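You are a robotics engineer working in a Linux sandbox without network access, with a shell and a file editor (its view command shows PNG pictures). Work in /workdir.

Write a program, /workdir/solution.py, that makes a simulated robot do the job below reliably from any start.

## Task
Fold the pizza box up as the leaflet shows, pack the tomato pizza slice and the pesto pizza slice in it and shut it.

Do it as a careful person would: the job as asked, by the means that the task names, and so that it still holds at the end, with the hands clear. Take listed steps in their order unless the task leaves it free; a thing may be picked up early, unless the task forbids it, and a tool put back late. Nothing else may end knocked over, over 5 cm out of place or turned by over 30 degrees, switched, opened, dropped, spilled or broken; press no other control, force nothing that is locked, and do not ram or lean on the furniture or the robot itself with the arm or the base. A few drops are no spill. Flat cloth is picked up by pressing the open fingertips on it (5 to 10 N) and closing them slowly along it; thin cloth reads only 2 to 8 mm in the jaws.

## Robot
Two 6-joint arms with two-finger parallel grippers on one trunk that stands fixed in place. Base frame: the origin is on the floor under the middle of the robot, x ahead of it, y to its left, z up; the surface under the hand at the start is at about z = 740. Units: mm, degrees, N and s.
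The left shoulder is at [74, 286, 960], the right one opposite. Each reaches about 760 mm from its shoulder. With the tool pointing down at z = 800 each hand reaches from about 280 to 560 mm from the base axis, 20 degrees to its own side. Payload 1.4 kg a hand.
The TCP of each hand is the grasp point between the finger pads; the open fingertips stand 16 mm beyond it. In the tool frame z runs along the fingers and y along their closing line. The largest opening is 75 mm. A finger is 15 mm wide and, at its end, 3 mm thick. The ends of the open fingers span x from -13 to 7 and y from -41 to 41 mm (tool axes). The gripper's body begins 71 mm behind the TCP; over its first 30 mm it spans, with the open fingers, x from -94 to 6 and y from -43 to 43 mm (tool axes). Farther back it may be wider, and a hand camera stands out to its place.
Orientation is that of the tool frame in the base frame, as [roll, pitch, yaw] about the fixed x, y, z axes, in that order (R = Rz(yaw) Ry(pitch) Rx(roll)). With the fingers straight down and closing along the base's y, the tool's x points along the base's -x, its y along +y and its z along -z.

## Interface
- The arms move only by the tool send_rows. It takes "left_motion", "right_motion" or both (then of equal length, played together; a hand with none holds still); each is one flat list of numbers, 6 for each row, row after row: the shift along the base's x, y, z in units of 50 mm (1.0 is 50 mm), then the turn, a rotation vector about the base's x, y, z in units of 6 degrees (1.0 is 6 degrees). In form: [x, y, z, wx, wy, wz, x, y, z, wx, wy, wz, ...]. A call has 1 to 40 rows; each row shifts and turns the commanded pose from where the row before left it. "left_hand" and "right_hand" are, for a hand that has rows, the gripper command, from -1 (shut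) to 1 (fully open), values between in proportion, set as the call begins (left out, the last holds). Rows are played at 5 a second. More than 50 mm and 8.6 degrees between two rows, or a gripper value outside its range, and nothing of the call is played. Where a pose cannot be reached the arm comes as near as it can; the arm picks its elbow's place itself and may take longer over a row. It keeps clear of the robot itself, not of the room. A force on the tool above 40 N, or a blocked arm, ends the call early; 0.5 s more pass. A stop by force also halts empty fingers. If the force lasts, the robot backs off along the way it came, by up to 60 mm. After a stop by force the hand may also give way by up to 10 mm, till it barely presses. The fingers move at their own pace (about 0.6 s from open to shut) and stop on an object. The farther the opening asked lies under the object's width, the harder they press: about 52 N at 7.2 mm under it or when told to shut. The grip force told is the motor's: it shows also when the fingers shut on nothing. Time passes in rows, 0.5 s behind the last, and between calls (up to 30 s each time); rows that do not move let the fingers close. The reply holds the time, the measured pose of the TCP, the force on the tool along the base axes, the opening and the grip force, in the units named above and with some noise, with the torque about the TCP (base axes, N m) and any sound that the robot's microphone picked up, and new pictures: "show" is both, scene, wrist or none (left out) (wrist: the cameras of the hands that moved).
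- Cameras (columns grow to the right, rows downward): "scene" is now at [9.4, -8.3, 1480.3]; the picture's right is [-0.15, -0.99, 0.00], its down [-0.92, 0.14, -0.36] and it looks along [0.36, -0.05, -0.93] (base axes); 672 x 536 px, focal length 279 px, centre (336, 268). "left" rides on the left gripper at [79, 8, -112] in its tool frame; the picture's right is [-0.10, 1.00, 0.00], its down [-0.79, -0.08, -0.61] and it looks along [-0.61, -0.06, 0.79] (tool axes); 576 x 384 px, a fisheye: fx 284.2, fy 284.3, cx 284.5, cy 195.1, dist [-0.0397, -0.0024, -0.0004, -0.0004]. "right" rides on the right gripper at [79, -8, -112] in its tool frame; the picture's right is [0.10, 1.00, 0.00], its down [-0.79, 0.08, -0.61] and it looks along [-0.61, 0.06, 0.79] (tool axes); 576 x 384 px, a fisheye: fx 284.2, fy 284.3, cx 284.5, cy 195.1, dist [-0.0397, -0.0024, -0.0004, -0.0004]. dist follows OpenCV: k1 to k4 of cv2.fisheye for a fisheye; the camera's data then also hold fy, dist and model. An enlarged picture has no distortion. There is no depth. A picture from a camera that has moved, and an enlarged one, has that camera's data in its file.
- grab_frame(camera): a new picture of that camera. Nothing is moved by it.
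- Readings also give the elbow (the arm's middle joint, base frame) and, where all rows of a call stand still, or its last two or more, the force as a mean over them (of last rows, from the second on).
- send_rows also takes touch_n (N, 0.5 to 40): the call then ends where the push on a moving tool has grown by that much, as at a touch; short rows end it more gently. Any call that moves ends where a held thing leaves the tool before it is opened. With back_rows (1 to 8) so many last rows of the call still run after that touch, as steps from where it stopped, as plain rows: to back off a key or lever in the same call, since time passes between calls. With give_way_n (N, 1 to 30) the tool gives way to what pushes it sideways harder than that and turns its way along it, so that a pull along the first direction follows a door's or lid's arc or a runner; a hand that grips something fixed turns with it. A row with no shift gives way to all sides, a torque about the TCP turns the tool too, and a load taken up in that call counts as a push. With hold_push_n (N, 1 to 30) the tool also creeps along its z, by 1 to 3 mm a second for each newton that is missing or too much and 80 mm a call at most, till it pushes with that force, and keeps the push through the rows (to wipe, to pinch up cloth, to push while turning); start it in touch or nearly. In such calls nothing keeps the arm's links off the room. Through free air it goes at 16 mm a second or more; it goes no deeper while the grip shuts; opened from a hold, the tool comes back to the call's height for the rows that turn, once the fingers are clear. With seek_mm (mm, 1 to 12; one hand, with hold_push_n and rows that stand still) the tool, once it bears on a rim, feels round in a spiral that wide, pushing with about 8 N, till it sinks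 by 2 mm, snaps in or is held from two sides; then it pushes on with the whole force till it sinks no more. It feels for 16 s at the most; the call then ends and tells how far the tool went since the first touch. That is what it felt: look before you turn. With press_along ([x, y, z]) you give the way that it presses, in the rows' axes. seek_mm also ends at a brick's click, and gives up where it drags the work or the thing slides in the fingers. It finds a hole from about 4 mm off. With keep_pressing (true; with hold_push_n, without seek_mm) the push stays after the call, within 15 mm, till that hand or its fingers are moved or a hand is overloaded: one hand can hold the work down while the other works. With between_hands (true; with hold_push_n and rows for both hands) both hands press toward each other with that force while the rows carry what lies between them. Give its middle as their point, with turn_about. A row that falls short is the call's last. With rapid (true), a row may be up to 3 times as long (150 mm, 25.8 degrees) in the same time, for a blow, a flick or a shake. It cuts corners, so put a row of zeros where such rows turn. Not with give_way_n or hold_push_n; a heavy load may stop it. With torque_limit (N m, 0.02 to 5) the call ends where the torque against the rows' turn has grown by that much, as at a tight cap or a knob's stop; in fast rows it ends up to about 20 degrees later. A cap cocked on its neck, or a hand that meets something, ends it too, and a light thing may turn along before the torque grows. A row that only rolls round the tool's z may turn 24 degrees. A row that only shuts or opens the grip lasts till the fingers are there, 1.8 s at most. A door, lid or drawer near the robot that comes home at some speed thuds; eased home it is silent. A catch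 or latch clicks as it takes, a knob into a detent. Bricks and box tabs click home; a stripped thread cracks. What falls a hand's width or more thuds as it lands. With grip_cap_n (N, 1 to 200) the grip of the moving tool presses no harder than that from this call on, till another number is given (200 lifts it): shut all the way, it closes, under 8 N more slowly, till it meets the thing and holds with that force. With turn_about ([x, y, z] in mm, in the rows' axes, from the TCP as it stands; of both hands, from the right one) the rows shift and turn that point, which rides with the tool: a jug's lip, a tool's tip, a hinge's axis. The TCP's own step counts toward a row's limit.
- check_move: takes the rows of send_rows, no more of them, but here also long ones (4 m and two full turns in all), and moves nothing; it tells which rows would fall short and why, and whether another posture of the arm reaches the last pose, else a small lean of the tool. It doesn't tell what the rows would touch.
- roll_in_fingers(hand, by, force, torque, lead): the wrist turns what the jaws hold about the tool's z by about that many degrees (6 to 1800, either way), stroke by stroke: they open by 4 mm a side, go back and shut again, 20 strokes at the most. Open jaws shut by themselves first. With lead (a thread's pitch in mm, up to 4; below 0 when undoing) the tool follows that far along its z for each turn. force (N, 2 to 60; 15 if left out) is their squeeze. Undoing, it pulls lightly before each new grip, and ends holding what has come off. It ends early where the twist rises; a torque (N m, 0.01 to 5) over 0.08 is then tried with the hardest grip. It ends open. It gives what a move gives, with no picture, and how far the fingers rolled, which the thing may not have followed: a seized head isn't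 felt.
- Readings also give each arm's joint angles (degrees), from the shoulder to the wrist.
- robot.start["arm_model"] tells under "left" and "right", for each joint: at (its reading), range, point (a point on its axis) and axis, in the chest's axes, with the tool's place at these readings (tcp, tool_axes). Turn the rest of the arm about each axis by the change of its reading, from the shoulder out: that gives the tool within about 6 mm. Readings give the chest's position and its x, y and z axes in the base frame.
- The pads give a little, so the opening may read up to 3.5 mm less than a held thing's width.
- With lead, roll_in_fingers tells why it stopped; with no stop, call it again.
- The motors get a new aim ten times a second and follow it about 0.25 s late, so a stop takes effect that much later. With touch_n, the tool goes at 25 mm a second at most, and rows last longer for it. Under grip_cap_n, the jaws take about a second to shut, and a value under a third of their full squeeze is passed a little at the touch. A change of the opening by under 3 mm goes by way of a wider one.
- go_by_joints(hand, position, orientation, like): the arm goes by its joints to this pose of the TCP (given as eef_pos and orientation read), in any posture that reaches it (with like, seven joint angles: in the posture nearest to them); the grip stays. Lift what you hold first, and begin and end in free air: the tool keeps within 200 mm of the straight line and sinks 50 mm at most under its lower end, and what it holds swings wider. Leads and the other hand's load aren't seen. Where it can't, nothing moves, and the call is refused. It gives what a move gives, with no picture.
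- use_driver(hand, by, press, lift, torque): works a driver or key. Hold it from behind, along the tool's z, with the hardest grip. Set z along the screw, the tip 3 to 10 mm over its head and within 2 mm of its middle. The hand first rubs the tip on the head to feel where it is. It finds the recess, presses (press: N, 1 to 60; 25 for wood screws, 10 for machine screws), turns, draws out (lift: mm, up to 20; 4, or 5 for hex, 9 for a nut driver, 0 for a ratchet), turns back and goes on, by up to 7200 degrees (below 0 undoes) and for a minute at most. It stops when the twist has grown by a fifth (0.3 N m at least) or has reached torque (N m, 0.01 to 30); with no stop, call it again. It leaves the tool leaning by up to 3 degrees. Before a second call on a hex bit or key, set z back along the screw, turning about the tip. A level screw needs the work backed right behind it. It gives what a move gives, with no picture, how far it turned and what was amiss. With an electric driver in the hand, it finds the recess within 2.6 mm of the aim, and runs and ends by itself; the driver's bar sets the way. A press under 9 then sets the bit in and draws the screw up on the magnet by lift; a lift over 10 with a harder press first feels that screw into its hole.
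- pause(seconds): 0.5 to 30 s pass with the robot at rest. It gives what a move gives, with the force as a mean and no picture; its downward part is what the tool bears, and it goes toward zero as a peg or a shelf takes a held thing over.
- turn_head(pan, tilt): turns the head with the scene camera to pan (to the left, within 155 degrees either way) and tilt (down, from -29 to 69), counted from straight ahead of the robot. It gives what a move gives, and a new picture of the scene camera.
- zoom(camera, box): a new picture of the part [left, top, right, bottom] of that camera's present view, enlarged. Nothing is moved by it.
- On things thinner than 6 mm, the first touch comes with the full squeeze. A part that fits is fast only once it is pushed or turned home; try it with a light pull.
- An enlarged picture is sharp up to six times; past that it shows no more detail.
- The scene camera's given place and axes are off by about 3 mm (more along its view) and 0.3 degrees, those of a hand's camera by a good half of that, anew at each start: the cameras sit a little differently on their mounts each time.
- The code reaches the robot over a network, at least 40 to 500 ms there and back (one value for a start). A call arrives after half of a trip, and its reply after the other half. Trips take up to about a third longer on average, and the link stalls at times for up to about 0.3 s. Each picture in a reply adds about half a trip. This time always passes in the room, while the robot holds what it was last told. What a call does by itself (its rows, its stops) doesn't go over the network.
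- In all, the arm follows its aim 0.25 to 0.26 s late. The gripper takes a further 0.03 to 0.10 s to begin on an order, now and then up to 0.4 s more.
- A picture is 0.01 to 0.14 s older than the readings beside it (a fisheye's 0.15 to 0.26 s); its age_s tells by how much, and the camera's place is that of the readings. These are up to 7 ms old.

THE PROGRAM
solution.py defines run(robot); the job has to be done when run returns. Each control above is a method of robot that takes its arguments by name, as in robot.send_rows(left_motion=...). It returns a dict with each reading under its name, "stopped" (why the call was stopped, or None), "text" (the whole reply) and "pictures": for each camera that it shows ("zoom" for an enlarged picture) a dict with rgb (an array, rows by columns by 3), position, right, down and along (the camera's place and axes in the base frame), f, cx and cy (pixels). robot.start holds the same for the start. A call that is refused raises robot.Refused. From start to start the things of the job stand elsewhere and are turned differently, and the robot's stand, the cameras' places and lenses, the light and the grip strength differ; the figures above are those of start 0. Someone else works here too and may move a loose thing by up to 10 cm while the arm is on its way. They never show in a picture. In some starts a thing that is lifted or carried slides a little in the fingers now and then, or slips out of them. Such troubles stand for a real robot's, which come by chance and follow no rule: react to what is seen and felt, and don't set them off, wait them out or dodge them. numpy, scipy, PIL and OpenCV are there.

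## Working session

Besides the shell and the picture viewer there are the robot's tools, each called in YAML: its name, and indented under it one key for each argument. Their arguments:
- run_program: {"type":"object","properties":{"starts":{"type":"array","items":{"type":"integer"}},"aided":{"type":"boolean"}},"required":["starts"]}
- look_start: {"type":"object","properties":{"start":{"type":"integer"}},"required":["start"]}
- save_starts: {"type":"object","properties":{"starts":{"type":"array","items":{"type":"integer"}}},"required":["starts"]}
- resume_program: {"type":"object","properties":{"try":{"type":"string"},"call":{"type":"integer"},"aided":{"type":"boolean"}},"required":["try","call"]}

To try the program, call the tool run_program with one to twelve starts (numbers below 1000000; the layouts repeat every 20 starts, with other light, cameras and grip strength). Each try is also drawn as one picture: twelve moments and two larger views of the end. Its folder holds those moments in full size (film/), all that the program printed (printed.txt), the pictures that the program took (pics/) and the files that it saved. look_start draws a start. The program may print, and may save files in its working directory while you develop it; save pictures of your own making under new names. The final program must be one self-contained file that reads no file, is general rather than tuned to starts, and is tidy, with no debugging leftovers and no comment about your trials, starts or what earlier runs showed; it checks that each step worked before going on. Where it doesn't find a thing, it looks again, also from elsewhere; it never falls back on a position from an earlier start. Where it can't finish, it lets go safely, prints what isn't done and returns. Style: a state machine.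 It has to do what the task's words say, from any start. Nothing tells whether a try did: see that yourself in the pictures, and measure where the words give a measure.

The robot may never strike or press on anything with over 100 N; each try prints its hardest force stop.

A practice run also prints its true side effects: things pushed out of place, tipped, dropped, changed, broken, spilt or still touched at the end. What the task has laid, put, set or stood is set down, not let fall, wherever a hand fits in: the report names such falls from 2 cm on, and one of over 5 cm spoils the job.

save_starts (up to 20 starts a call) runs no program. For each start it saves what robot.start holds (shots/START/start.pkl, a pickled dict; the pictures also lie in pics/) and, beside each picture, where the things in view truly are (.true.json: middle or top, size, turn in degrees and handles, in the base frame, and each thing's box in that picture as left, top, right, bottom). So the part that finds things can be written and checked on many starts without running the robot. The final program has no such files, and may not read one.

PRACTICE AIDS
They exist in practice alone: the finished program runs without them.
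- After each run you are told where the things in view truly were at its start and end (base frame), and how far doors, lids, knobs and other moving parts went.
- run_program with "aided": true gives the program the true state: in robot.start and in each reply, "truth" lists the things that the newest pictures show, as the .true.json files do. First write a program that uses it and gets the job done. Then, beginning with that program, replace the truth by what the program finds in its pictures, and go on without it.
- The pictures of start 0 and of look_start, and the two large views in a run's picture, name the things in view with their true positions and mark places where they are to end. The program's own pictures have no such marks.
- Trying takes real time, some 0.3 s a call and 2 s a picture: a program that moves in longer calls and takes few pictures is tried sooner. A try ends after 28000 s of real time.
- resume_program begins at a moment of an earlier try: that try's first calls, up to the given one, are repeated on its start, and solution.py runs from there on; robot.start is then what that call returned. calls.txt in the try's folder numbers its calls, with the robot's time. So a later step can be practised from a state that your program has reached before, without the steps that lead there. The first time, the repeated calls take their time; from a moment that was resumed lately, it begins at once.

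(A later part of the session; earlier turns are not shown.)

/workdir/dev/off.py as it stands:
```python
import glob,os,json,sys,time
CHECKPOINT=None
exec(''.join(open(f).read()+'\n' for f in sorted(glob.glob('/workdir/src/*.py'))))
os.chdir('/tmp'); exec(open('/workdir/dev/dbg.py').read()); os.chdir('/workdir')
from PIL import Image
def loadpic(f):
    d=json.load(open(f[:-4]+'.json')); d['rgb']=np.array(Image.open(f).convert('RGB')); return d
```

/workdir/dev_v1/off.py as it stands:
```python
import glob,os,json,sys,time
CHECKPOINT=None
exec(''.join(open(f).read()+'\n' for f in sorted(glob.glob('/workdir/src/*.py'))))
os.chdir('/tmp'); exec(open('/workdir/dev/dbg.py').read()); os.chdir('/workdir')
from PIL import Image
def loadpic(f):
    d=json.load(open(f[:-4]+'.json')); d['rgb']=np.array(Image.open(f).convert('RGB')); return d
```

```bash
cd /workdir; cat src/h_folds.py src/i_lid.py src/k_job.py
```

```text
# --------------------------------------------------------------------------- folding

LENGTH = {'side': 36.5, 'wing': 29.0, 'flap': 28.6, 'top': 40.3}
STROKE_PRESS, STROKE_PULL, STROKE_ROLL = 22, 3.5, 24
SPARE = 5
ROLL_IN = [(70, 1, -35, 0), (64, 14, -35, 0), (56, 30, -35, 0), (44, 44, -35, 0), (28, 54, -35, 36),
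           (12, 59, -35, 36), (-3, 60, -35, 36), (-14, 57, -30, 36), (-22, 51, -20, 36),
           (-26, 44, -10, 36), (-27, 35, 0, 36), (-26, 26, 0, 36), (-24, 18, 0, 36)]
FRONT_GUESSES = [dict(front=front, top=top, inner=inner) for front, top, inner in (
    (90, 78, 100), (53, 43, 16), (52, 22, 70), (15, 25, 80), (25, 15, 5))]


class Grasp(namedtuple('Grasp', 'hand flip pitch')):
    """Hand poses with the jaws across a crease.

    In a crease's frame the origin is on the hinge, +x points to the panel that is folded and
    +z up. A positive roll leans the hand the way the panel folds.
    """

    def axes(self, roll):
        return turn(-Y, roll) @ turn(X, self.pitch) @ down(-90 * self.flip)

    def at(self, x, z, roll, width, push=None):
        """The inner fingertip at a point."""
        heel = 6 * abs(sin(self.pitch))
        return Pose(self.axes(roll), vec(x + width / 2 * cos(roll), 0, z + heel + width / 2 * sin(roll)), push)

    def astride(self, x, width, roll, height=0.0, push=None, share=1.0):
        """The inner fingertip over the card, or pushing on it with a share of the push."""
        pose = self.at(x, HALF + height + 3 * sin(max(roll, 0)), roll, width, push)
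        return pose._replace(at=-self.flip * Y * width / 2 * share)


def grasps(hands, *pitches):
    return [Grasp(hand, flip, pitch) for pitch in (0, *pitches) for hand in hands for flip in (1, -1)]


def outer_face(radius, angle):
    """A point on the underside of a folded panel, from the top of the card at its hinge."""
    return vec(radius * cos(angle) + HALF * sin(angle), radius * sin(angle) - HALF * cos(angle) - HALF)


def stance(length, angle):
    """The inner fingertip's place and the roll at which open jaws just span a panel's edge."""
    edge = outer_face(length, angle)
    depth = min(20, edge[1] + 3)
    inner = max(-50, edge[0] - math.sqrt(70 ** 2 + depth ** 2 - edge[1] ** 2))
    way = edge - (inner, 0)
    roll = bearing(*way) - math.degrees(math.asin(depth / np.linalg.norm(way)))
    return inner, roll - 0.5 if angle < 15 else max(roll, 0)


class Folder(Planner):
    """Makes the folds."""

    def crease(self, name, along=0):
        """A crease's frame in the box frame."""
        panel = PANELS[name]
        axes = np.array([np.cross(Z, panel.axis), -panel.axis, Z]).T
        return self.belief.panel(panel.parent) * Frame(axes, panel.hinge - panel.axis * along)

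    def tilt(self, name):
        """How far a panel's free edge has come up."""
        return self.belief.angle(name) + (name == 'top') * 0.83 * self.belief.angle('inner')

    def fold(self, name, wanted, least, goal=None, hold=0):
        """Strokes a panel until it stays up; card springs back, so it is bent on to a goal."""
        for count in range(12):
            angle = self.tilt(name)
            if name in self.belief.finished or angle >= least:
                return self.belief.finish(name) if goal else None
            bent = self.stroke(name, goal, hold, (0, 12, -12)[count % 3] * (angle < 10))
            if bent and angle > wanted - 25:
                goal = min(170, goal + min(12, (wanted - self.tilt(name)) / 0.6))
        raise Trouble('the %s does not stay up' % name)

    def stance(self, name):
        return stance(LENGTH[name.strip('+-')], self.tilt(name))

    def stroke_role(self, name, along=0):
        inner, roll = self.stance(name)
        push, crease = vec(-STROKE_PULL, 0, -STROKE_PRESS), self.crease(name, along)
        return {g: [placed(crease, pose) for pose in (
            g.astride(inner, 40, STROKE_ROLL, 0, push, 1.4), g.astride(inner, OPEN, roll, 0, push),
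            g.astride(inner + SPARE, OPEN, roll, 8), g.astride(inner + SPARE, OPEN, roll, 45))]
            for g in grasps(HANDS, -10, 10)}

    def stroke(self, name, goal, hold, along):
        """One finger holds the card down inside the crease, the other draws the panel's edge up."""
        def hover(height):
            inner, roll = self.stance(name)
            return placed(self.crease(name, along), grasp.astride(inner + SPARE, OPEN, roll, height))

        grasp = self.arrange(self.stroke_role(name, along))
        hand = grasp.hand
        self.approach(hand, hover(45), OPEN)
        self.look(hand, self.do(hand, self.belief.box, hover(8), step=12, still=2, show='wrist'))
        angle = self.tilt(name)
        try:
            bent = self.draw_up(name, grasp, self.belief.box * self.crease(name, along), goal, hold)
        except Trouble:
            bent = False
            self.do(hand, HOME, self.here(hand), width=self.arms[hand].width + 15, cap=200)
        here = self.here(hand)
        self.do(hand, HOME, raised(here, 4), raised(here, 14), step=12)
        reply = self.do(hand, self.belief.box, hover(45), width=OPEN, step=12, still=2, show='wrist')
        self.belief.loosen(PLACE, [14, 14, 3, 0])
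        self.belief.unsettle([child for child in CREASES if PANELS[child].parent == name], 8)
        if name == 'top':
            self.belief.unsettle([name], 5)
        else:
            self.belief.expect(name, max(angle, 0.6 * (goal - 15)) if bent else angle + 12, 19)
        self.look(hand, reply)
        return bent

    def draw_up(self, name, grasp, site, goal, hold):
        """The stroke itself. Returns whether it has bent the panel on to the goal."""
        hand, arm = grasp.hand, self.arms[grasp.hand]
        length, angle, (inner, roll) = LENGTH[name.strip('+-')], self.tilt(name), self.stance(name)
        low, first, trim = angle < 15, angle < 10 or not goal, np.zeros(3)

        def pressing(width, press, share, pull=STROKE_PULL):
            push = vec(-pull, 0, -STROKE_PRESS * press) + trim * press
            return grasp.astride(inner, width, roll, 0, push, share)

        way_down = [grasp.astride(inner + SPARE, OPEN, roll, 4)]
        inner += SPARE * (angle < 10 and name != 'top')
        way_down += [grasp.astride(inner, OPEN, roll, height) for height in (3, -1)]
        self.do(hand, site, *way_down, pressing(OPEN, 0.7, 0.6 if low else 1, 0), step=5)
        self.do(hand, site, pressing(71, 0.85, 0.7 if low else 1, STROKE_PULL / 2), width=58, cap=5, still=2, step=5)
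        if angle < 4:
            inner = max(inner, (site.inverse() * self.belief.tool(hand))(-grasp.flip * Y * arm.width / 2)[0])
        pose = pressing(arm.width, 0.9, 0.85 if low else 1)
        self.do(hand, site, pose, step=6)
        trim = np.clip((pose.push - site.R.T @ arm.pushing()) * (1, 0, 1), -4, 4)
        end = outer_face(0.78 * length, goal or 0) - (inner, 0)
        self.do(hand, site, pressing(arm.width, 1, 0.9 if low else 1), still=2, step=5,
                width=length + 4 if first else np.linalg.norm(end), cap=15 if angle < 10 else 13.5)
        for roll, cap in zip((9, 19) if first else (14, STROKE_ROLL), (15, 15) if angle < 10 else (11, 8.5)):
            self.do(hand, site, pressing(arm.width - 1, 1, 1.4), cap=cap, angle=3, step=8)
            if first and arm.squeeze < 3:
                break
        closed = max(np.linalg.norm(end), -inner) + 4
        if not first and closed <= arm.width < closed + 12:
            self.do(hand, site, pressing(arm.width - 6, 1, 1.4), cap=12, angle=3, step=8, still=1)
        bent = not first and arm.width < closed
        if bent:
            self.do(hand, site, pressing(arm.width - 2, 1, 1.2), cap=22, angle=3, step=4, still=2)
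            roll = min(STROKE_ROLL, bearing(*end))
            self.do(hand, site, pressing(np.linalg.norm(end), 0.8, 0.7, STROKE_PULL / 2), angle=3, step=4, still=1)
            self.pause(hold)
        width = min(OPEN, arm.width + 25)
        self.do(hand, site, pressing(width, 0.4, 1, 0), pressing(width, 0.2, 1, 0), width=width, cap=200, step=8)
        return bent

    def fold_ear(self, name):
        """Pinches an ear from above and turns it well past square about its upright crease."""
        side, end = (1 if name[-1] == '+' else -1), (1 if name.startswith('back') else -1)
        corner, goal = flat(81.5 * side, 83.2 * end, 90 * end), 150

        def at(yaw, angle, z=24, out=0, push=None):
            return placed(corner * flat(0, 0, angle * side * end), Pose(down(yaw), vec(31, -out * side * end, z), push))

        angle = self.belief.angle(name)
        hand, yaw = self.arrange({(hand, yaw): [at(yaw, a) for a in np.linspace(goal, angle, 6)] + [at(yaw, angle, 60)]
                                  for hand in HANDS for yaw in (0, 180)})
        self.approach(hand, at(yaw, angle, 58), 36)
        box, angle, out = self.belief.box, self.belief.angle(name), 26 * cos(self.belief.angle('side' + name[-1]))
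        self.do(hand, box, at(yaw, angle, 48, out), at(yaw, angle, 24, out), step=12)
        self.do(hand, box, at(yaw, angle), width=0, still=2)
        self.do(hand, box, *(at(yaw, a, push=-Z * 5) for a in np.linspace(angle, goal, 20)[1:]), angle=8.5)
        self.pause(15)
        self.do(hand, box, *(at(yaw, a, push=-Z * 2) for a in np.linspace(goal, 100, 7)[1:]), angle=8.5)
        self.do(hand, HOME, self.here(hand), width=24)
        self.lift_off(hand, 50)
        self.belief.loosen(PLACE, [10, 10, 3, 0])
        self.belief.expect(name, 87, 16)
        self.look(hand)
        if self.belief.angle(name) < 60:
            raise Trouble('the %s does not stay in' % name)
        self.belief.finish(name, 87)

    def roll_front(self):
        """Sweeps the front wall up, rolls its top over the ears and squeezes the inner wall in."""
        middle, crease = flat(0, 35, -90, HALF), self.crease('front')
        holder, grasp = self.arrange(
            {g: [placed(middle, g.astride(0, 0, 20, 0, -Z * 20)), placed(middle, g.astride(0, 0, 20, 70))]
             for g in grasps(['left'], -10, 10)},
            {g: [placed(crease, g.at(*point)) for point in [(-26, 1, 0, 28), (95, 2, -35, 0)] + ROLL_IN[::3]]
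             for g in grasps(['right'], -10, 10, -20, 20)}, leeway=30)
        self.park('right')
        self.approach('left', placed(middle, holder.astride(0, 0, 20, 70)), 0)
        self.press_down('left', self.belief.box * middle, holder.astride(0, 0, 20), 20)
        self.approach('right', placed(crease, grasp.at(97, 45, -35, 0)), 0)
        site, arm = self.belief.box * crease, self.arms['right']
        self.do('right', site, grasp.at(95, 2, -35, 0), grasp.at(72, 1, -35, 0), step=8)
        for point in ROLL_IN:
            push = site.R.T @ arm.pushing() * (1, 0, 1)
            push *= min(1, 14 / np.linalg.norm(push))
            self.do('right', site, grasp.at(*point, push), width=point[3], step=6, angle=4)
        self.do('right', site, grasp.at(-26, 15, 0, 28, -Z * 5), width=28, still=1, step=4)
        self.do('right', site, grasp.at(-26, 1.5, 0, 28, -Z * 8), step=3)
        self.do('right', site, grasp.at(-26, 4, 0, 28, 0 * Z), step=3)
        self.do('right', site, grasp.at(-8, 4, 0, 10, -Z), width=0, still=4, step=3)
        self.do('right', site, grasp.at(-8, 4, 0, 10, -Z), cap=6, still=3)
        self.do('right', site, grasp.at(-8, 1.5, 0, 10, -Z * 12), step=2, still=1)
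        self.do('right', site, grasp.at(-10, 4, 0, 16, -Z), width=18, cap=200, still=1)
        self.do('right', HOME, self.here('right'), width=66, still=2)
        self.lift_off('right', 70)
        self.lift_off('left', 70)
        self.belief.loosen(PLACE, [4, 4, 1, 0])
        self.check_front('right')

    def check_front(self, hand):
        reply = self.move(show='wrist', **{hand: []})
        self.belief.decide(hand, Picture(reply['pictures'][hand]), FRONT_GUESSES)
        self.look(hand, reply)
        if not self.front_in():
            raise Trouble('the front wall has not stayed rolled in')

    def front_in(self):
        return self.belief.angle('front') > 75 and self.belief.angle('top') + self.belief.angle('inner') > 150

    def press_front(self):
        """Presses on the front wall's top until its tabs click into the slots."""
        def at(yaw, lean, z, press=None):
            return Pose(down(yaw, lean), vec(0, -81, z), None if press is None else -Z * press)

        hand, *way = self.arrange({(hand, yaw, lean): [at(yaw, lean, 40, 18), at(yaw, lean, 65)]
                                   for lean in (0, -10, 10) for hand in HANDS[::-1] for yaw in (90, -90)})
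        self.approach(hand, at(*way, 65), 66)
        box = self.belief.box
        self.do(hand, box, at(*way, 52), step=8)
        self.reach(box, tries=2, **{hand: [at(*way, 44)]})
        for press in (10, 18, 24):
            self.do(hand, box, at(*way, 40, press), step=3)
            if press > 10 and self.heard.count('click') > 1:
                break
        self.do(hand, box, at(*way, 41, 0), step=6)
        self.lift_off(hand, 30)
        if self.heard.count('click') < 2:
            self.check_front(hand)
            raise Trouble('the tabs have not clicked home')
        for name in ('front', 'top', 'inner', 'side-', 'side+'):
            self.belief.finish(name, 89)

# --------------------------------------------------------------------------- the lid

LID = 163.2
LID_GUESSES = [dict(back=back, lid=lid, flap=flap) for back, lid, flap in ((88, 91, 88), (78, 85, 60), (53, 54, 48))]


def on_lid(back, lid, along, depth):
    """A point along the lid from its crease, and some depth toward its inside."""
    return vec(0, 86.6 + 37.1 * cos(back) + along * cos(back + lid) - depth * sin(back + lid),
               HALF + 37.1 * sin(back) + along * sin(back + lid) + depth * cos(back + lid))


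def behind_edge(back, gap=0):
    """Open jaws with the front finger behind the far edge of the lid, still flat with the back wall."""
    axes, forward = down(0, 12), vec(0, -cos(12), sin(12))
    return Pose(axes, on_lid(back, 0, LID, -HALF) + axes @ Z * 25 - forward * (7 + gap + OPEN / 2))


def on_top(back, lid, along, press=2):
    """Open jaws with the front fingertip on the outside of the lid."""
    slope, axes, forward = 180 - back - lid, down(0, 22), vec(0, -cos(22), sin(22))
    tip = on_lid(back, lid, along, -HALF - 3 * max(0, sin(slope - 22)))
    return Pose(axes, tip - forward * OPEN / 2, vec(0, -sin(slope), -cos(slope)) * press, axes.T @ forward * OPEN / 2)


def over_back(y, z, lean, press=None):
    """Open jaws with the rear fingertip behind the back wall and the front one on the lid."""
    axes, forward = down(0, lean), vec(0, -cos(lean), sin(lean))
    return Pose(axes, vec(0, y, z) + forward * OPEN / 2, None if press is None else -Z * press,
                axes.T @ forward * OPEN / 2)


def before_front(y, z, press=None):
    return Pose(down(0, -30), vec(0, y, z), None if press is None else -Z * press)


class Closer(Folder):
    """Raises the back wall and shuts the lid."""

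    def raise_back(self):
        """One hand holds the floor down; the other swings the lid up by its wing."""
        def holding(yaw, z, press=None):
            return Pose(down(yaw, -30), vec(25, 4, 3 + z), None if press is None else -Z * press)

        def pinching(back, depth=14):
            lid = min(5, 0.6 * back) if back > 45 else 0.1 * back
            return Pose(down(-90, 20 - 0.24 * (back + lid)), on_lid(back, lid, 122, depth) - 75.5 * X)

        start = max(0, self.belief.angle('back'))
        (_, yaw), _ = self.arrange({('right', yaw): [holding(yaw, 0, 17), holding(yaw, 55)] for yaw in (0, 180)},
                                   {('left',): [pinching(back) for back in (0, 45, 88)]}, leeway=25)
        self.park('left')
        self.approach('right', holding(yaw, 55), 0)
        self.press_down('right', self.belief.box, holding(yaw, 0), 17)
        self.approach('left', pinching(start, 55), 30)
        box, start = self.belief.box, max(0, self.belief.angle('back'))
        self.do('left', box, pinching(start, 40), pinching(start), step=10)
        self.do('left', box, pinching(start), width=0, still=2)
        self.do('left', box, *map(pinching, np.linspace(start, 88, 17)), cap=12, step=12, angle=4)
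        self.pause(15)
        self.do('left', box, *map(pinching, (80, 70, 60, 53)), step=12, angle=4)
        here = self.here('left')
        self.do('left', HOME, here, width=30, cap=200)
        self.do('left', HOME, drawn_back(here, 70))
        self.belief.expect('back', 37, 16)
        self.belief.unsettle(['lid', 'wing-'], 5)
        self.belief.loosen(PLACE, [5, 5, 2, 0])
        self.lift_off('right', 70)
        self.look('left')
        if self.belief.angle('back') < 25:
            raise Trouble('the back wall does not stay up')

    def lower_lid(self):
        """The left hand swings the lid down against the right one, which stands before the box."""
        back, lid = self.belief.angle('back'), self.belief.angle('lid')
        fresh = lid < 25
        start = behind_edge(back, 22) if fresh else placed(flat(0, 30, 0), on_top(back, lid, 80))._replace(push=None)
        self.arrange({('right',): [before_front(-91, HALF, 12), before_front(-112, 52), before_front(-64, 44)]},
                     {('left',): [over_back(88, 22, 20, 18), over_back(97, 21, 28), on_top(90, 2, 130),
                                  raised(start, 75), start]}, leeway=25)
        self.park('left')
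        self.approach('right', before_front(-112, 55), 0, self.belief.box.t[2] + 70)
        self.do('right', self.belief.box, before_front(-102, 7), before_front(-91, 0.5), step=10)
        self.do('right', self.belief.box, before_front(-91, HALF, 12), step=6)
        self.approach('left', raised(start, 75), OPEN, self.floor() + 20)
        box = self.belief.box
        self.do('left', box, start, step=15)
        if fresh:
            self.do('left', box, *map(behind_edge, np.linspace(back, 75, 5)), step=12, angle=3)
            way = [(90, 2, 130), (90, 10, 90)] + [(90, angle, 64) for angle in (20, 30, 40, 50, 60, 70, 76)]
        else:
            way = np.linspace((back, lid, 80), (90, 76, 64), 7)
        self.do('left', box, *(on_top(*point) for point in way), step=10, angle=3)

    def tuck_flap(self):
        """The right hand pushes the flap in behind the front wall as the left presses the lid home."""
        box = self.belief.box
        self.reach(box, left=[over_back(97, 21, 28)])
        self.reach(box, left=[over_back(89, 21, 28)])
        self.do('right', box, before_front(-100, 6), before_front(-112, 30), before_front(-112, 51), step=8)
        self.reach(box, right=[before_front(-104, 51)])
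        self.reach(box, left=[over_back(88, 21, 28)], right=[before_front(-85, 49), before_front(-64, 45)])
        for lean, press in ((23, 6), (20, 12), (20, 18)):
            self.reach(box, 1, left=[over_back(88, 22, lean, press)], right=[before_front(-64, 44)])
        self.do('right', box, *(before_front(y, z, 0) for y, z in ((-75, 45), (-88, 48), (-100, 56))), step=1.5)
        self.reach(box, 1, left=[over_back(88, 22, 18, 10)], right=[before_front(-112, 70)])
        self.reach(box, 1, left=[over_back(88, 22, 13, 8)])
        self.pause(20)
        self.lift_off('right', 40)
        self.arms['left'].trim = np.zeros(6)
        clear = placed(flat(0, 8, 0, 4), self.here('left', box))
        self.do('left', box, clear, step=3)
        self.do('left', box, raised(clear, 20), step=5)
        self.do('left', box, placed(flat(0, 40, 0, 50), clear), placed(flat(0, 100, 0, 110), clear))
        self.belief.loosen(PLACE, [8, 8, 2, 0])

    def check_lid(self):
        """Looks whether the lid stays down with its front edge at the front wall."""
        reply = self.move(still=15, show='wrist', left=[])
        self.belief.finished.discard('flap')
        self.belief.decide('left', Picture(reply['pictures']['left']), LID_GUESSES)
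        self.look('left', reply)
        _, y, z = on_lid(self.belief.angle('back'), self.belief.angle('lid'), LID, 0)
        if y > -62 or z > 56:
            raise Trouble('the lid has not stayed shut')

# --------------------------------------------------------------------------- the job

SIDES = ('side-', 'side+')
EARS = ('back ear-', 'back ear+', 'front ear-', 'front ear+')
State = namedtuple('State', 'words creases')
STATES = {
    'side_walls': State('the side walls are not up', SIDES),
    'ears': State('the ears are not folded in', EARS),
    'front_wall': State('the front wall is not rolled in', ('front', 'top', 'inner')),
    'tabs': State('the tabs are not in their slots', ()),
    'lid_edges': State('the wings and the flap of the lid are not folded', ('wing-', 'wing+', 'flap')),
    'back_wall': State('the back wall is not up', ('back', 'lid')),
    'packing': State('the slices are not both packed', ()),
    'shut': State('the lid is not shut', ('back', 'lid')),
}


class Job(Packer):
    """The state machine. Each state does one step, checks it and returns the next state."""

    def run(self):
        self.pending, state, setbacks = 'side_walls', 'survey', Counter()
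        while state != 'done':
            self.pending = state if state in STATES else self.pending
            try:
                state = getattr(self, state)()
            except (Trouble, self.robot.Refused) as trouble:
                print('%s: %s' % (state, trouble))
                setbacks[self.pending] += 1
                if state == 'give_up':
                    break
                state = 'recover' if setbacks[self.pending] <= 6 else 'give_up'

    def let_go(self):
        if self.held:
            self.set_down()
        for hand, arm in self.arms.items():
            if self.here(hand).t[2] < self.floor() + 15:
                arm.trim = np.zeros(6)
                self.do(hand, HOME, self.feasible(hand, self.here(hand)), step=6)
                self.do(hand, HOME, width=arm.width + 14, cap=200, still=2)
                self.lift_off(hand, 60)

    def recover(self):
        self.let_go()
        self.belief.unsettle(STATES[self.pending].creases, 20)
        self.belief.loosen(PLACE, [15, 15, 5, 0])
        return 'survey'

    def give_up(self):
        names = list(STATES)
        print('Not done: %s.' % '; '.join(STATES[name].words for name in names[names.index(self.pending):]))
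        self.let_go()
        return 'done'

    def survey(self):
        scene = None
        for name, picture in self.views():
            scene = picture if name == 'scene' else scene
            if self.room and self.belief.update(name, picture) or self.belief.find(name, picture, HANDY):
                self.belief.room = Room(self.belief, scene)
                return 'calibrate'
        raise Trouble('the box is not found')

    def calibrate(self):
        for hand in HANDS[::-1]:
            self.park(*set(HANDS) - {hand})
            self.belief.update(hand, self.overlook(hand, self.belief.box(50 * Y)))
        return self.pending

    def side_walls(self):
        for name in sorted(SIDES, key=lambda side: -self.choose(self.belief.box, self.stroke_role(side))[0]):
            self.fold(name, wanted=94, least=88, goal=160, hold=20)
        return 'ears'

    def ears(self):
        for name in EARS:
            if name not in self.belief.finished:
                self.fold_ear(name)
        return 'front_wall'

    def front_wall(self):
        if self.belief.angle('front') < 10:
            self.fold('top', wanted=20, least=14)
        if not self.front_in():
            self.roll_front()
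        return 'tabs'

    def tabs(self):
        if not self.front_in():
            return 'front_wall'
        self.press_front()
        return 'lid_edges'

    def lid_edges(self):
        for name in ('wing-', 'wing+'):
            self.fold(name, wanted=96, least=89, goal=162, hold=8)
        self.fold('flap', wanted=57, least=49, goal=105)
        return 'back_wall'

    def back_wall(self):
        self.raise_back()
        return 'packing'

    def packing(self):
        self.find_slices()
        first, second = sorted(SLICES, key=self.in_box, reverse=True)
        for kind in (first, second, first):
            self.pack(kind)
        return 'shut'

    def shut(self):
        self.lower_lid()
        self.tuck_flap()
        self.check_lid()
        self.park(*HANDS)
        return 'done'


def run(robot):
    Job(robot).run()
```

```bash
cd /workdir; cat L V; cat dev/trace.py; cat dev/dbg.py; cat mk.py; ls t
```

```text
# L run [from] [to]
awk -v a=${2:-0} -v b=${3:-9999} '{n=($1=="NOTE")?$2:$1} n+0>=a&&n+0<=b' runs/$1/log.txt | grep -v "heard: a.*click" | sed "s/(the readings are.*//; s/; the commanded.*//; s/'//g; s/  */ /g; s/ stroke//" | cut -c1-${W:-150}
# V run from to [names to keep]
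awk -v a=$2 -v b=$3 '/^[0-9]/{n=$1} n>=a&&n<=b' runs/$1/verb.txt | python3 -c "
import sys,re
keep='${4:-side}'.split(',')
for l in sys.stdin:
    l=re.sub(r'([a-z]+[+-]?)=(-?\d+) ?',lambda m:m[0] if any(m[1].startswith(k) for k in keep) else '',l.replace('Grasp(hand=','').replace('flip=','').replace('pitch=',''))
    print(re.sub(r' +',' ',re.sub(r':\d+ ',' ',l)).replace('[ ','[').rstrip()[:170])"
# dev tracing
_take,_look,_arr,_stroke,_shift=Body.take,Body.look,Planner.arrange,Folder.stroke,Planner.shift_box
import sys as _sys
VERB=open('verb.txt','w'); LAST={}
def where():
    f=_sys._getframe(2); out=[]
    while f and len(out)<1:
        if f.f_code.co_name not in('take','send','move','do','reach','pause','look','approach','lift_off','park','tk','lk'): out.append('%s:%d'%(f.f_code.co_name,f.f_lineno))
        f=f.f_back
    return out[0]
def tk(s,r):
    _take(s,r); LAST['r']=r if r.get('truth') else LAST.get('r',r); I=s.belief.box.inverse(); o=''
    for h,a in s.arms.items():
        t=I*s.belief.tool(h)
        if t.t[2]<205: o+=' %s%s w%.1f g%.0f F%s'%(h[0],t.t.round().astype(int),a.width,a.squeeze,(I.R@a.pushing()).round().astype(int))
    VERB.write('%d %s%s %s\n'%(s.robot.n,where(),o,tstr(r) if r.get('truth') else '')); VERB.flush(); return r
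def diff(s):
    r=LAST['r']; b=truth(r).get('box')
    if not b: return ''
    return 'd(%.0f,%.0f,%.0f) '%tuple(s.belief.x[:3]-(b['centre'][:2]+[b['yaw']]))+' '.join('%s %d/%d'%(SH(n),round(s.belief.angle(n)),round(a)) for n,a in sorted(tangles(r).items()) if abs(a-s.belief.angle(n))>5)
_upd=Belief.update
def upd(B,name,pic):
    pre=(B.x.copy(),B.P.copy(),freeze(B.palettes),freeze(B.arms)); f=_upd(B,name,pic); n=JOB.robot.n
    pickle.dump((name,pre,LAST['r'].get('truth'),(pic.data['position'],pic.data.get('age_s',0)),dict(finished=set(B.finished))),open('look_%d.pkl'%n,'wb'))
    VERB.write('   LOOK %s %s %s\n'%(name,f and '%d/%d'%(f.agree.sum(),f.judged.sum()),diff(JOB))); return f
Belief.update=upd
def arr(s,*roles,**k):
    t=time.time(); o=_arr(s,*roles,**k); VERB.write('   ARRANGE %s at %s %.1fs\n'%(o,s.belief.x[:3],time.time()-t)); LAST['o']=o; return o
def shift(s,goal):
    b=s.belief.x[:3].copy(); _shift(s,goal); log(s.robot.n,'shift',b.round().astype(int),'goal',goal.t[:2],round(bearing(*goal.R[:2,0])),'->',s.belief.x[:3].round().astype(int))
def strk(s,name,goal,hold,along):
    a=s.tilt(name); r=_stroke(s,name,goal,hold,along); T=tangles(LAST['r'])
    log(s.robot.n,'stroke',name,tuple(LAST['o']),'%d->%d'%(a,s.tilt(name)),'true',round(T.get(name,-99)),(round(T.get('inner',-99)) if name=='top' else ''),'bent %d'%goal if r else '',s.belief.x[:3].round().astype(int),diff(s)); return r
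Body.take,Planner.arrange,Folder.stroke,Planner.shift_box=tk,arr,strk,shift
_sight,_pick,_lay=Packer.sight,Packer.pick,Packer.lay_in
def tsl(kind,inbox=False):
    T=truth(LAST['r']); t=T.get(kind+' pizza slice'); b=T.get('box')
    if not t: return ''
    F=flat(*t['centre'][:2],t['yaw'],t['foot_top_z'][0])
    if inbox and b: F=flat(*b['centre'][:2],b['yaw'],740).inverse()*F
    return 'true%s yaw %d tilt %d'%(F.t.round().astype(int),bearing(*F.R[:2,0]),t['tilt'])
def sight(s,kind,name,*a,**k):
    f=_sight(s,kind,name,*a,**k); VERB.write('   SIGHT %s %s %s %s\n'%(kind,name,f and '%s yaw %d'%(f.t.round().astype(int),bearing(*f.R[:2,0])),tsl(kind))); return f
def lay(s,kind,hold):
    _lay(s,kind,hold); log(s.robot.n,'laid',kind,tuple(hold),tsl(kind,True))
Packer.sight,Packer.lay_in=sight,lay
def staged(name):
    f=getattr(Job,name)
    def g(s):
        if name in STATES:
            r=s.robot; s.robot=None; room=s.room; s.belief.room=None; pickle.dump((r.n,LAST['r'].get('time_s'),freeze(s),room and {k:(v.astype(np.uint16) if isinstance(v,np.ndarray) else v) for k,v in room.__dict__.items()}),open('cp_%s_%d.pkl'%(name,r.n),'wb')); s.robot=r; s.belief.room=room
        if name==STOP_AT: return 'done'
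        try: r=f(s)
        except Exception as e:
            import traceback
            log(s.robot.n,'TROUBLE in',name,[x.name+':%d'%x.lineno for x in traceback.extract_tb(e.__traceback__) if x.name not in('g','do','move','send','arr','strk')][-3:],str(e)[:150]); raise
        log(s.robot.n,'==',name,'t=%d'%LAST['r'].get('time_s',0),tstr(LAST['r'],STATES[name].creases or ['top'] if name in STATES else ['xx']),diff(s)); return r
    setattr(Job,name,g)
for _n in list(STATES)+['survey','recover','calibrate']: staged(_n)
def run(robot):
    global JOB
    LAST['r']=robot.start
    if CHECKPOINT:
        import zlib
        cps=pickle.loads(zlib.decompress(base64.b64decode(CHECKPOINT))); q=np.array(robot.start['left_joint angles'])[JOINTS]
        def far(c): return sum(np.abs(thaw(c[1][2]).arms[h].q-np.array(robot.start[h+'_joint angles'])[JOINTS]).sum() for h in HANDS)
        state,(n,t,st,room)=min(cps,key=far); JOB=thaw(st); JOB.robot=Spy(robot,n); JOB.belief.arms=JOB.arms; JOB.belief.room=Room.__new__(Room); JOB.room.__dict__.update(room)
        JOB.survey=lambda:(JOB.__dict__.pop('survey'),state)[1]
    else: JOB=Job(Spy(robot))
    JOB.run()
import pickle, base64, io, time
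T0=time.time(); CALLS=open('calltimes.txt','w')
np.set_printoptions(precision=1,suppress=True,linewidth=200)
_log=open('log.txt','w')
def log(*a):
    _log.write(' '.join(str(x) for x in a)+'\n'); _log.flush()
TN={'right side':'side+','left side':'side-','right front ear':'front ear+','left front ear':'front ear-','right back ear':'back ear+','left back ear':'back ear-','front wall':'front','wall top':'top','inner wall':'inner','back wall':'back','lid':'lid','right lid wing':'wing+','left lid wing':'wing-','lid flap':'flap'}
SH=lambda n:n.replace('front ear','fe').replace('back ear','be')
def truth(r): return {t['name'].replace('pizza box ','').replace('pizza box','box'):t for t in r.get('truth',[])}
def tangles(r): return {TN[n]:t['now'] for n,t in truth(r).items() if n in TN}
def tstr(r,only=None):
    b=truth(r).get('box')
    return ('T(%d,%d,%d,%d,%d) '%(*b['centre'][:2],b['centre'][2]-741,b['yaw'],b['tilt']) if b else 'T ')+' '.join('%s=%d'%(SH(n),round(a)) for n,a in sorted(tangles(r).items()) if abs(a)>1.5 and (not only or any(o in n for o in only)))
def bstr(B,only=None): return 'B(%.0f,%.0f,%.1f) '%tuple(B.x[:3])+' '.join('%s=%d'%(SH(n),round(B.angle(n))) for n in sorted(CREASES) if abs(B.angle(n))>1.5 and (not only or any(o in n for o in only)))
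class Spy:
    """counts calls, logs notes"""
    def __init__(s,robot,n=0): s.r=robot; s.start=robot.start; s.Refused=robot.Refused; s.n=n
    def __getattr__(s,name):
        def call(**k):
            t=time.time(); r=getattr(s.r,name)(**k); s.n+=1; CALLS.write('%d %s at %.1f took %.1f sim %.1f pics %d\n'%(s.n,name,t-T0,time.time()-t,r.get('time_s',0),len(r.get('pictures') or {}))); CALLS.flush()
            if name!='check_move':
              for l in r['text'].split('\n'):
                if not l.startswith(('time_s','left_','right_','chest','head pan','left joints allow','right joints allow','stops so far')) and name!='zoom': log('  NOTE',s.n,l[:200])
            return r
        return call
def overlay(B,name,pic,fit=None):
    im=cv2.resize(pic.data['rgb'],None,fx=2,fy=2,interpolation=cv2.INTER_CUBIC); x=B.x if fit is None else fit.x
    idx,own,al,asd,fac,ont=B.outline(name,pic,x)
    if len(idx):
      pts=B.linearise(name,pic,x,idx,own,np.zeros(2))[2]; u=pic.project(B.camera(name,pic,x)[0].inverse()(pts))
      good=set(fit.index[fit.agree]) if fit else set()
      for i,p,o in zip(idx,u,ont): cv2.circle(im,(int(p[0]*2+1),int(p[1]*2+1)),2,(0,0,255) if i in good else (255,0,0) if o else (255,0,255),-1)
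    return im
def save(job,tag):
    r=job.robot; job.robot=None; rep=job.__dict__.pop('reply',None); job.__dict__.pop('picture',None)
    pickle.dump((r.n,freeze(job)),open('cp_%s.pkl'%tag,'wb')); job.robot=r; job.reply=rep; log('== checkpoint',tag,'call',r.n)
def freeze(o):
    if isinstance(o,(Frame,Pose)): return ('@',type(o).__name__,[freeze(v) for v in o])
    if isinstance(o,np.ndarray): return ('#',o.tolist())
    if isinstance(o,np.generic): return o.item()
    if isinstance(o,dict): return {k:freeze(v) for k,v in o.items()}
    if isinstance(o,list): return [freeze(v) for v in o]
    if isinstance(o,tuple) and hasattr(o,'_fields'): return ('@',type(o).__name__,[freeze(v) for v in o])
    if hasattr(o,'__dict__') and type(o).__name__ in globals(): return ('$',type(o).__name__,freeze(o.__dict__))
    return o
def thaw(o):
    if isinstance(o,tuple) and o and isinstance(o[0],str):
        if o[0]=='@': return globals()[o[1]](*[thaw(v) for v in o[2]])
        if o[0]=='#': return np.array(o[1])
        if o[0]=='$':
            c=globals()[o[1]]; r=c.__new__(c); r.__dict__.update(thaw(o[2])); return r
    if isinstance(o,dict): return {k:thaw(v) for k,v in o.items()}
    if isinstance(o,list): return [thaw(v) for v in o]
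    return o
def restore(robot):
    n,st=pickle.loads(base64.b64decode(CHECKPOINT)); job=thaw(st); job.robot=Spy(robot,n); job.belief.arms=job.arms; job.reply=robot.start
    return job
import sys,glob,base64,pickle,zlib,os,re
# mk.py final | mk.py dev [stop_at] [checkpoint files...]
s=''.join(open(f).read().strip('\n')+'\n\n\n' for f in sorted(glob.glob('src/*.py')))
if sys.argv[1]!='final':
    cps=[(re.search(r'cp_(.*)_\d+',f).group(1),pickle.load(open(f,'rb'))) for f in sys.argv[3:]]
    cp=base64.b64encode(zlib.compress(pickle.dumps(cps))) if cps else None
    s+='STOP_AT=%r\nCHECKPOINT=%r\n'%(sys.argv[2] if len(sys.argv)>2 else None,cp)+open('dev/dbg.py').read()+open('dev/trace.py').read()
    if os.path.exists('dev/extra.py'): s+=open('dev/extra.py').read()
open('solution.py','w').write(s.rstrip()+'\n')
compile(s,'solution.py','exec')
d1.py
edge.py
lk.py
look.py
pl.py
plan.py
relook.py
room.py
room2.py
s0.py
s1.py
s2.py
s3.py
s4.py
strokes.py
t10.py
```

```bash
cd /workdir; cp -r src src_v4; sh L 071_start7 | grep -v NOTE | head -70
```

```text
3 == survey t=6 T(251,49,0,-23,0) d(3,2,-0) 
6 == calibrate t=25 T(251,49,0,-23,0) d(3,5,-1) 
18 side+ (right, -1, -10) 0->6 true 8 [252 51 -23] d(-2,3,-0) 
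33 side+ (right, -1, 0) 6->87 true 21 bent 160 [251 51 -23] d(-2,2,0) side+ 87/21
35 TROUBLE in side_walls [shift_box:1197, approach:1089, look:1083] the left camera does not show the box as expected
38 == recover t=123 T(253,49,0,-23,0) d(-2,2,0) side+ 87/21
40 == survey t=131 T(253,49,0,-23,0) d(3,1,0) 
43 == calibrate t=149 T(253,49,0,-23,0) d(4,0,-0) 
55 side+ (right, -1, -10) 24->34 true 33 [252 52 -23] d(-1,2,0) 
69 side+ (right, -1, -10) 34->83 true 82 bent 160 [241 60 -24] d(-0,2,-0) 
71 TROUBLE in side_walls [shift_box:1197, approach:1089, look:1083] the left camera does not show the box as expected
74 == recover t=244 T(241,58,0,-24,0) d(-0,2,-0) 
76 == survey t=252 T(241,58,0,-24,0) d(4,1,-0) 
79 == calibrate t=270 T(241,58,0,-24,0) d(4,1,-1) 
80 TROUBLE in side_walls [shift_box:1197, approach:1089, look:1083] the left camera does not show the box as expected
83 == recover t=280 T(241,58,0,-24,0) d(4,1,-1) 
85 == survey t=287 T(241,58,0,-24,0) d(4,1,-0) 
88 == calibrate t=305 T(241,58,0,-24,0) d(4,1,-1) 
95 shift [245 59 -25] goal [345. 100.] 0 -> [286 82 -13]
110 side+ (right, -1, 0) 80->84 true 83 bent 160 [275 94 -13] d(10,-5,-1) 
118 shift [275 94 -13] goal [345. 100.] 0 -> [313 89 -5]
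132 side+ (left, 1, 0) 84->91 true 89 bent 170 [310 87 -6] d(27,-11,-1) be+ -1/-15 fe+ 1/-15
139 shift [310 87 -6] goal [360. 100.] 10 -> [338 96 4]
139 TROUBLE in side_walls [arrange:1173, shift:1981, shift_box:1194] the box is out of reach
142 == recover t=463 T(314,106,1,5,0) d(24,-10,-1) be+ -1/-15 fe+ 6/-15
144 == survey t=469 T(314,106,1,5,0) d(9,-3,-1) be+ -2/-15
147 == calibrate t=487 T(314,106,1,5,0) d(16,-6,-1) be+ -3/-15 fe+ 6/-15
154 shift [330 100 4] goal [360. 100.] 0 -> [347 100 1]
165 side- (left, -1, -10) 0->13 true 12 [346 99 1] d(23,-11,-2) fe+ 6/-15
176 side- (left, -1, -10) 13->30 true 27 [346 103 1] d(24,-7,-2) 
190 side- (left, -1, -10) 30->90 true 84 bent 160 [355 103 2] d(22,-7,-2) side- 90/84
190 == side_walls t=593 T(333,110,0,4,0) side+=89 side-=84 d(22,-7,-2) side- 90/84
206 shift [360 97 2] goal [330. 100.] 0 -> [342 98 1]
213 shift [342 98 1] goal [330. 100.] 0 -> [331 99 0]
241 == ears t=769 T(311,106,1,2,0) be+=90 be-=89 fe+=88 fe-=89 d(16,-10,-1) 
253 top (left, -1, 0) 0->4 true 4 -1 [337 93 1] d(26,-15,-1) 
264 top (left, -1, 0) 4->8 true 7 -1 [342 99 1] d(30,-16,-2) 
275 top (left, -1, 0) 8->11 true 10 -1 [339 107 2] d(26,-15,-1) 
286 top (left, -1, 0) 11->12 true 12 -1 [339 106 2] d(26,-15,-1) 
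297 top (left, -1, 0) 12->13 true 13 -1 [338 112 2] d(24,-16,-1) 
308 top (left, -1, 0) 13->14 true 13 0 [339 126 3] d(24,-16,-1) 
337 == front_wall t=964 T(316,142,0,3,0) front=89 fe+=90 fe-=90 inner=103 top=76 d(23,-16,-1) 
346 == tabs t=987 T(316,142,0,3,0) top=88 d(23,-16,-2) 
354 shift [339 126 1] goal [345. 140.] -10 -> [347 138 -10]
364 wing- (left, 1, 10) 0->1 true 0 [345 139 -10] d(27,-20,-3) 
374 wing- (left, 1, 10) 1->2 true 1 [350 139 -9] d(27,-21,-2) 
381 wing- (left, 1, 10) 2->8 true 1 [350 135 -8] d(28,-25,-1) wing- 8/1
392 wing- (left, 1, 10) 8->3 true 2 [346 138 -9] d(27,-22,-2) 
403 wing- (left, 1, 10) 3->3 true 3 [343 137 -8] d(26,-23,-2) 
412 wing- (left, 1, 10) 3->9 true 3 [344 134 -8] d(28,-26,-2) wing- 10/3
422 wing- (left, 1, 10) 9->14 true 3 [344 132 -7] d(30,-28,-2) wing- 15/3
433 wing- (left, 1, 10) 14->5 true 3 [340 137 -8] d(28,-24,-3) 
441 wing- (left, 1, 10) 5->12 true 3 [340 135 -7] d(30,-26,-2) wing- 12/3
449 shift [340 135 -7] goal [345. 140.] -10 -> [342 140 -10]
460 wing- (left, 1, 10) 12->5 true 5 [340 145 -9] d(22,-21,-4) 
471 wing- (left, 1, 10) 5->25 true 22 [338 144 -9] d(23,-23,-4) 
485 wing- (left, 1, 10) 25->88 true 96 bent 162 [339 144 -9] d(23,-22,-4) wing- 88/96
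485 TROUBLE in lid_edges [lid_edges:1866, fold:1301] the wing- does not stay up
488 == recover t=1261 T(316,166,1,-5,0) d(23,-22,-4) wing- 88/96
490 == survey t=1265 T(316,166,1,-5,0) d(16,-4,-1) flap -6/0 wing- 88/96
494 == calibrate t=1285 T(316,166,1,-5,0) d(23,-11,-2) wing- 88/96
501 shift [339 155 -7] goal [360. 100.] 0 -> [351 119 -3]
515 wing- (left, 1, 0) 87->97 true 99 bent 162 [353 117 -2] d(29,-16,-2) 
525 wing+ (left, -1, -10) 0->1 true 0 [355 118 -3] d(27,-15,-2) 
535 wing+ (left, -1, 0) 1->0 true 0 [356 117 -3] d(26,-17,-2) 
545 wing+ (left, -1, -10) 0->-1 true 0 [362 118 -3] d(28,-16,-2) 
555 wing+ (left, -1, -10) -1->0 true 0 [362 119 -4] d(25,-15,-2) 
565 wing+ (left, -1, -10) 0->0 true 0 [363 119 -4] d(23,-16,-2) 
575 wing+ (left, -1, -10) 0->-2 true 0 [368 120 -4] d(25,-16,-2) 
585 wing+ (left, -1, -10) -2->-1 true 0 [370 121 -5] d(25,-15,-3) 
```

```bash
cd /workdir; grep -n LOOK runs/071_start7/verb.txt | head -30 | cut -c1-140; cat t/lk.py t/look.py t/relook.py
```

```text
4:   LOOK scene 224/233 d(3,2,-0) 
6:   LOOK right 180/207 d(3,1,-0) 
9:   LOOK left 157/173 d(3,5,-1) 
13:   LOOK right 140/143 d(1,2,-1) 
15:   LOOK right 163/164 d(1,2,-1) 
25:   LOOK right 150/153 d(-2,3,-0) 
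28:   LOOK right 144/147 d(-2,1,0) 
30:   LOOK right 124/125 d(-2,2,0) 
44:   LOOK right 90/144 d(-2,2,0) side+ 87/21
47:   LOOK left None d(-2,2,0) side+ 87/21
53:   LOOK scene 224/233 d(3,1,0) 
55:   LOOK right 176/203 d(3,1,0) side+ 33/21
58:   LOOK left 143/164 d(4,0,-0) 
62:   LOOK right 158/160 d(2,2,-0) 
64:   LOOK right 142/152 d(2,2,-0) 
74:   LOOK right 157/158 d(-1,2,0) 
77:   LOOK right 149/151 d(-0,0,0) 
79:   LOOK right 162/163 d(-1,2,0) 
92:   LOOK right 167/169 d(-0,2,-0) 
95:   LOOK left None d(-0,2,-0) 
101:   LOOK scene 217/225 d(4,1,-0) 
103:   LOOK right 161/188 d(4,1,-0) 
106:   LOOK left 142/158 d(4,1,-1) 
108:   LOOK left None d(4,1,-1) 
114:   LOOK scene 217/225 d(4,1,-0) 
116:   LOOK right 160/176 d(4,1,-1) 
119:   LOOK left 146/158 d(4,1,-1) 
121:   LOOK left 69/96 d(6,1,-1) side+ 64/82
128:   LOOK left 122/152 d(11,-13,-2) side+ 55/66 side- 9/0
132:   LOOK right 153/154 d(12,-5,-2) 
exec(open('/workdir/t/look.py').read().split("if __name__")[0])
ims=[]
for a in sys.argv[1:]:
    run,n=a.split(':'); B,name,pic,T=replay(run,int(n)); s=bstr(B); f=B.fit(name,pic); g=B.update(name,pic)
    print(a,name,s,'|',tstr(T),'| first',f.agree.sum(),f.judged.sum(),'after',g and '%d/%d %s'%(g.agree.sum(),g.judged.sum(),bstr(B)))
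    im=cv2.resize(overlay(B,name,pic,g or f),(691,461),interpolation=cv2.INTER_AREA); cv2.putText(im,a[4:],(5,20),0,0.6,(255,255,0),2); ims.append(im)
if len(ims)%2: ims.append(ims[0]*0)
Image.fromarray(np.vstack([np.hstack(ims[i:i+2]) for i in range(0,len(ims),2)])).save('/tmp/a.png')
exec(open('/workdir/dev/off.py').read())
def replay(run,n):
    d='/workdir/runs/%s/'%run; L=pickle.load(open(d+'look_%d.pkl'%n,'rb')); name,(x,P,pal,arms),T=L[:3]
    arms=thaw(arms); fs=sorted(glob.glob(d+'pics/*_%s.json'%name))
    if len(L)>3:
        f=min(fs,key=lambda f:(lambda j:np.abs(np.array(j['position'])-L[3][0]).sum()+abs(j.get('age_s',0)-L[3][1]))(json.load(open(f))))
    else:
        ns=[k for k in sorted(int(os.path.basename(f)[5:-4]) for f in glob.glob(d+'look_*.pkl')) if pickle.load(open(d+'look_%d.pkl'%k,'rb'))[0]==name]; f=fs[1+ns.index(n)]
    pic=Picture(loadpic(f[:-5]+'.png')); B=Belief.__new__(Belief); B.x,B.P,B.palettes,B.arms=x,P,thaw(pal),arms
    B.finished=set(); B.room=None
    if len(L)>4: B.__dict__.update(L[4])
    cps=[f for f in glob.glob(d+'cp_*.pkl') if int(f.split('_')[-1][:-4])<=n]
    if cps:
        B.room=Room.__new__(Room); B.room.__dict__.update(pickle.load(open(max(cps,key=lambda f:int(f.split('_')[-1][:-4])),'rb'))[3])
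    return B,name,pic,dict(truth=T or [])
if __name__=='__main__' and len(sys.argv)>1 and sys.argv[0].endswith('look.py'):
    ims=[]
    for a in sys.argv[1:]:
        run,n=a.split(':'); B,name,pic,T=replay(run,int(n)); print(a,name,bstr(B),'|',tstr(T),B.palettes[name].__dict__,B.x[OFFSETS[name]], name!='scene' and B.arms[name].lens_shift)
        im0=overlay(B,name,pic); f=B.fit(name,pic); print('  first',f.agree.sum(),f.judged.sum()); g=B.update(name,pic); print('  after',g and (g.agree.sum(),g.judged.sum()),bstr(B),B.x[OFFSETS[name]])
        ims.append(np.hstack([cv2.resize(i,(691,461),interpolation=cv2.INTER_AREA) for i in (im0,overlay(B,name,pic,g or f))]))
    Image.fromarray(np.vstack(ims)).save('/tmp/a.png')
exec(open('/workdir/t/look.py').read().split("if __name__")[0])
for run in sys.argv[1:]:
    out=[]
    for f in sorted(glob.glob('/workdir/runs/%s/look_*.pkl'%run),key=lambda f:int(f.split('_')[-1][:-4])):
        n=int(f.split('_')[-1][:-4]); L=pickle.load(open(f,'rb'))
        d=np.sqrt(np.diag(L[1][1]))[ANGLES]
        if d.max()<15 or L[0]=='scene': continue
        B,name,pic,T=replay(run,n); c=CREASES[d.argmax()]; t=time.time(); g=B.update(name,pic); A=tangles(T)
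        out.append('%d %s %.0f/%.0f%s'%(n,SH(c),B.angle(c),A.get(c,-99),'' if g else ' FAIL'))
    print(run,'; '.join(out),'%.1fs'%(time.time()-t))
```

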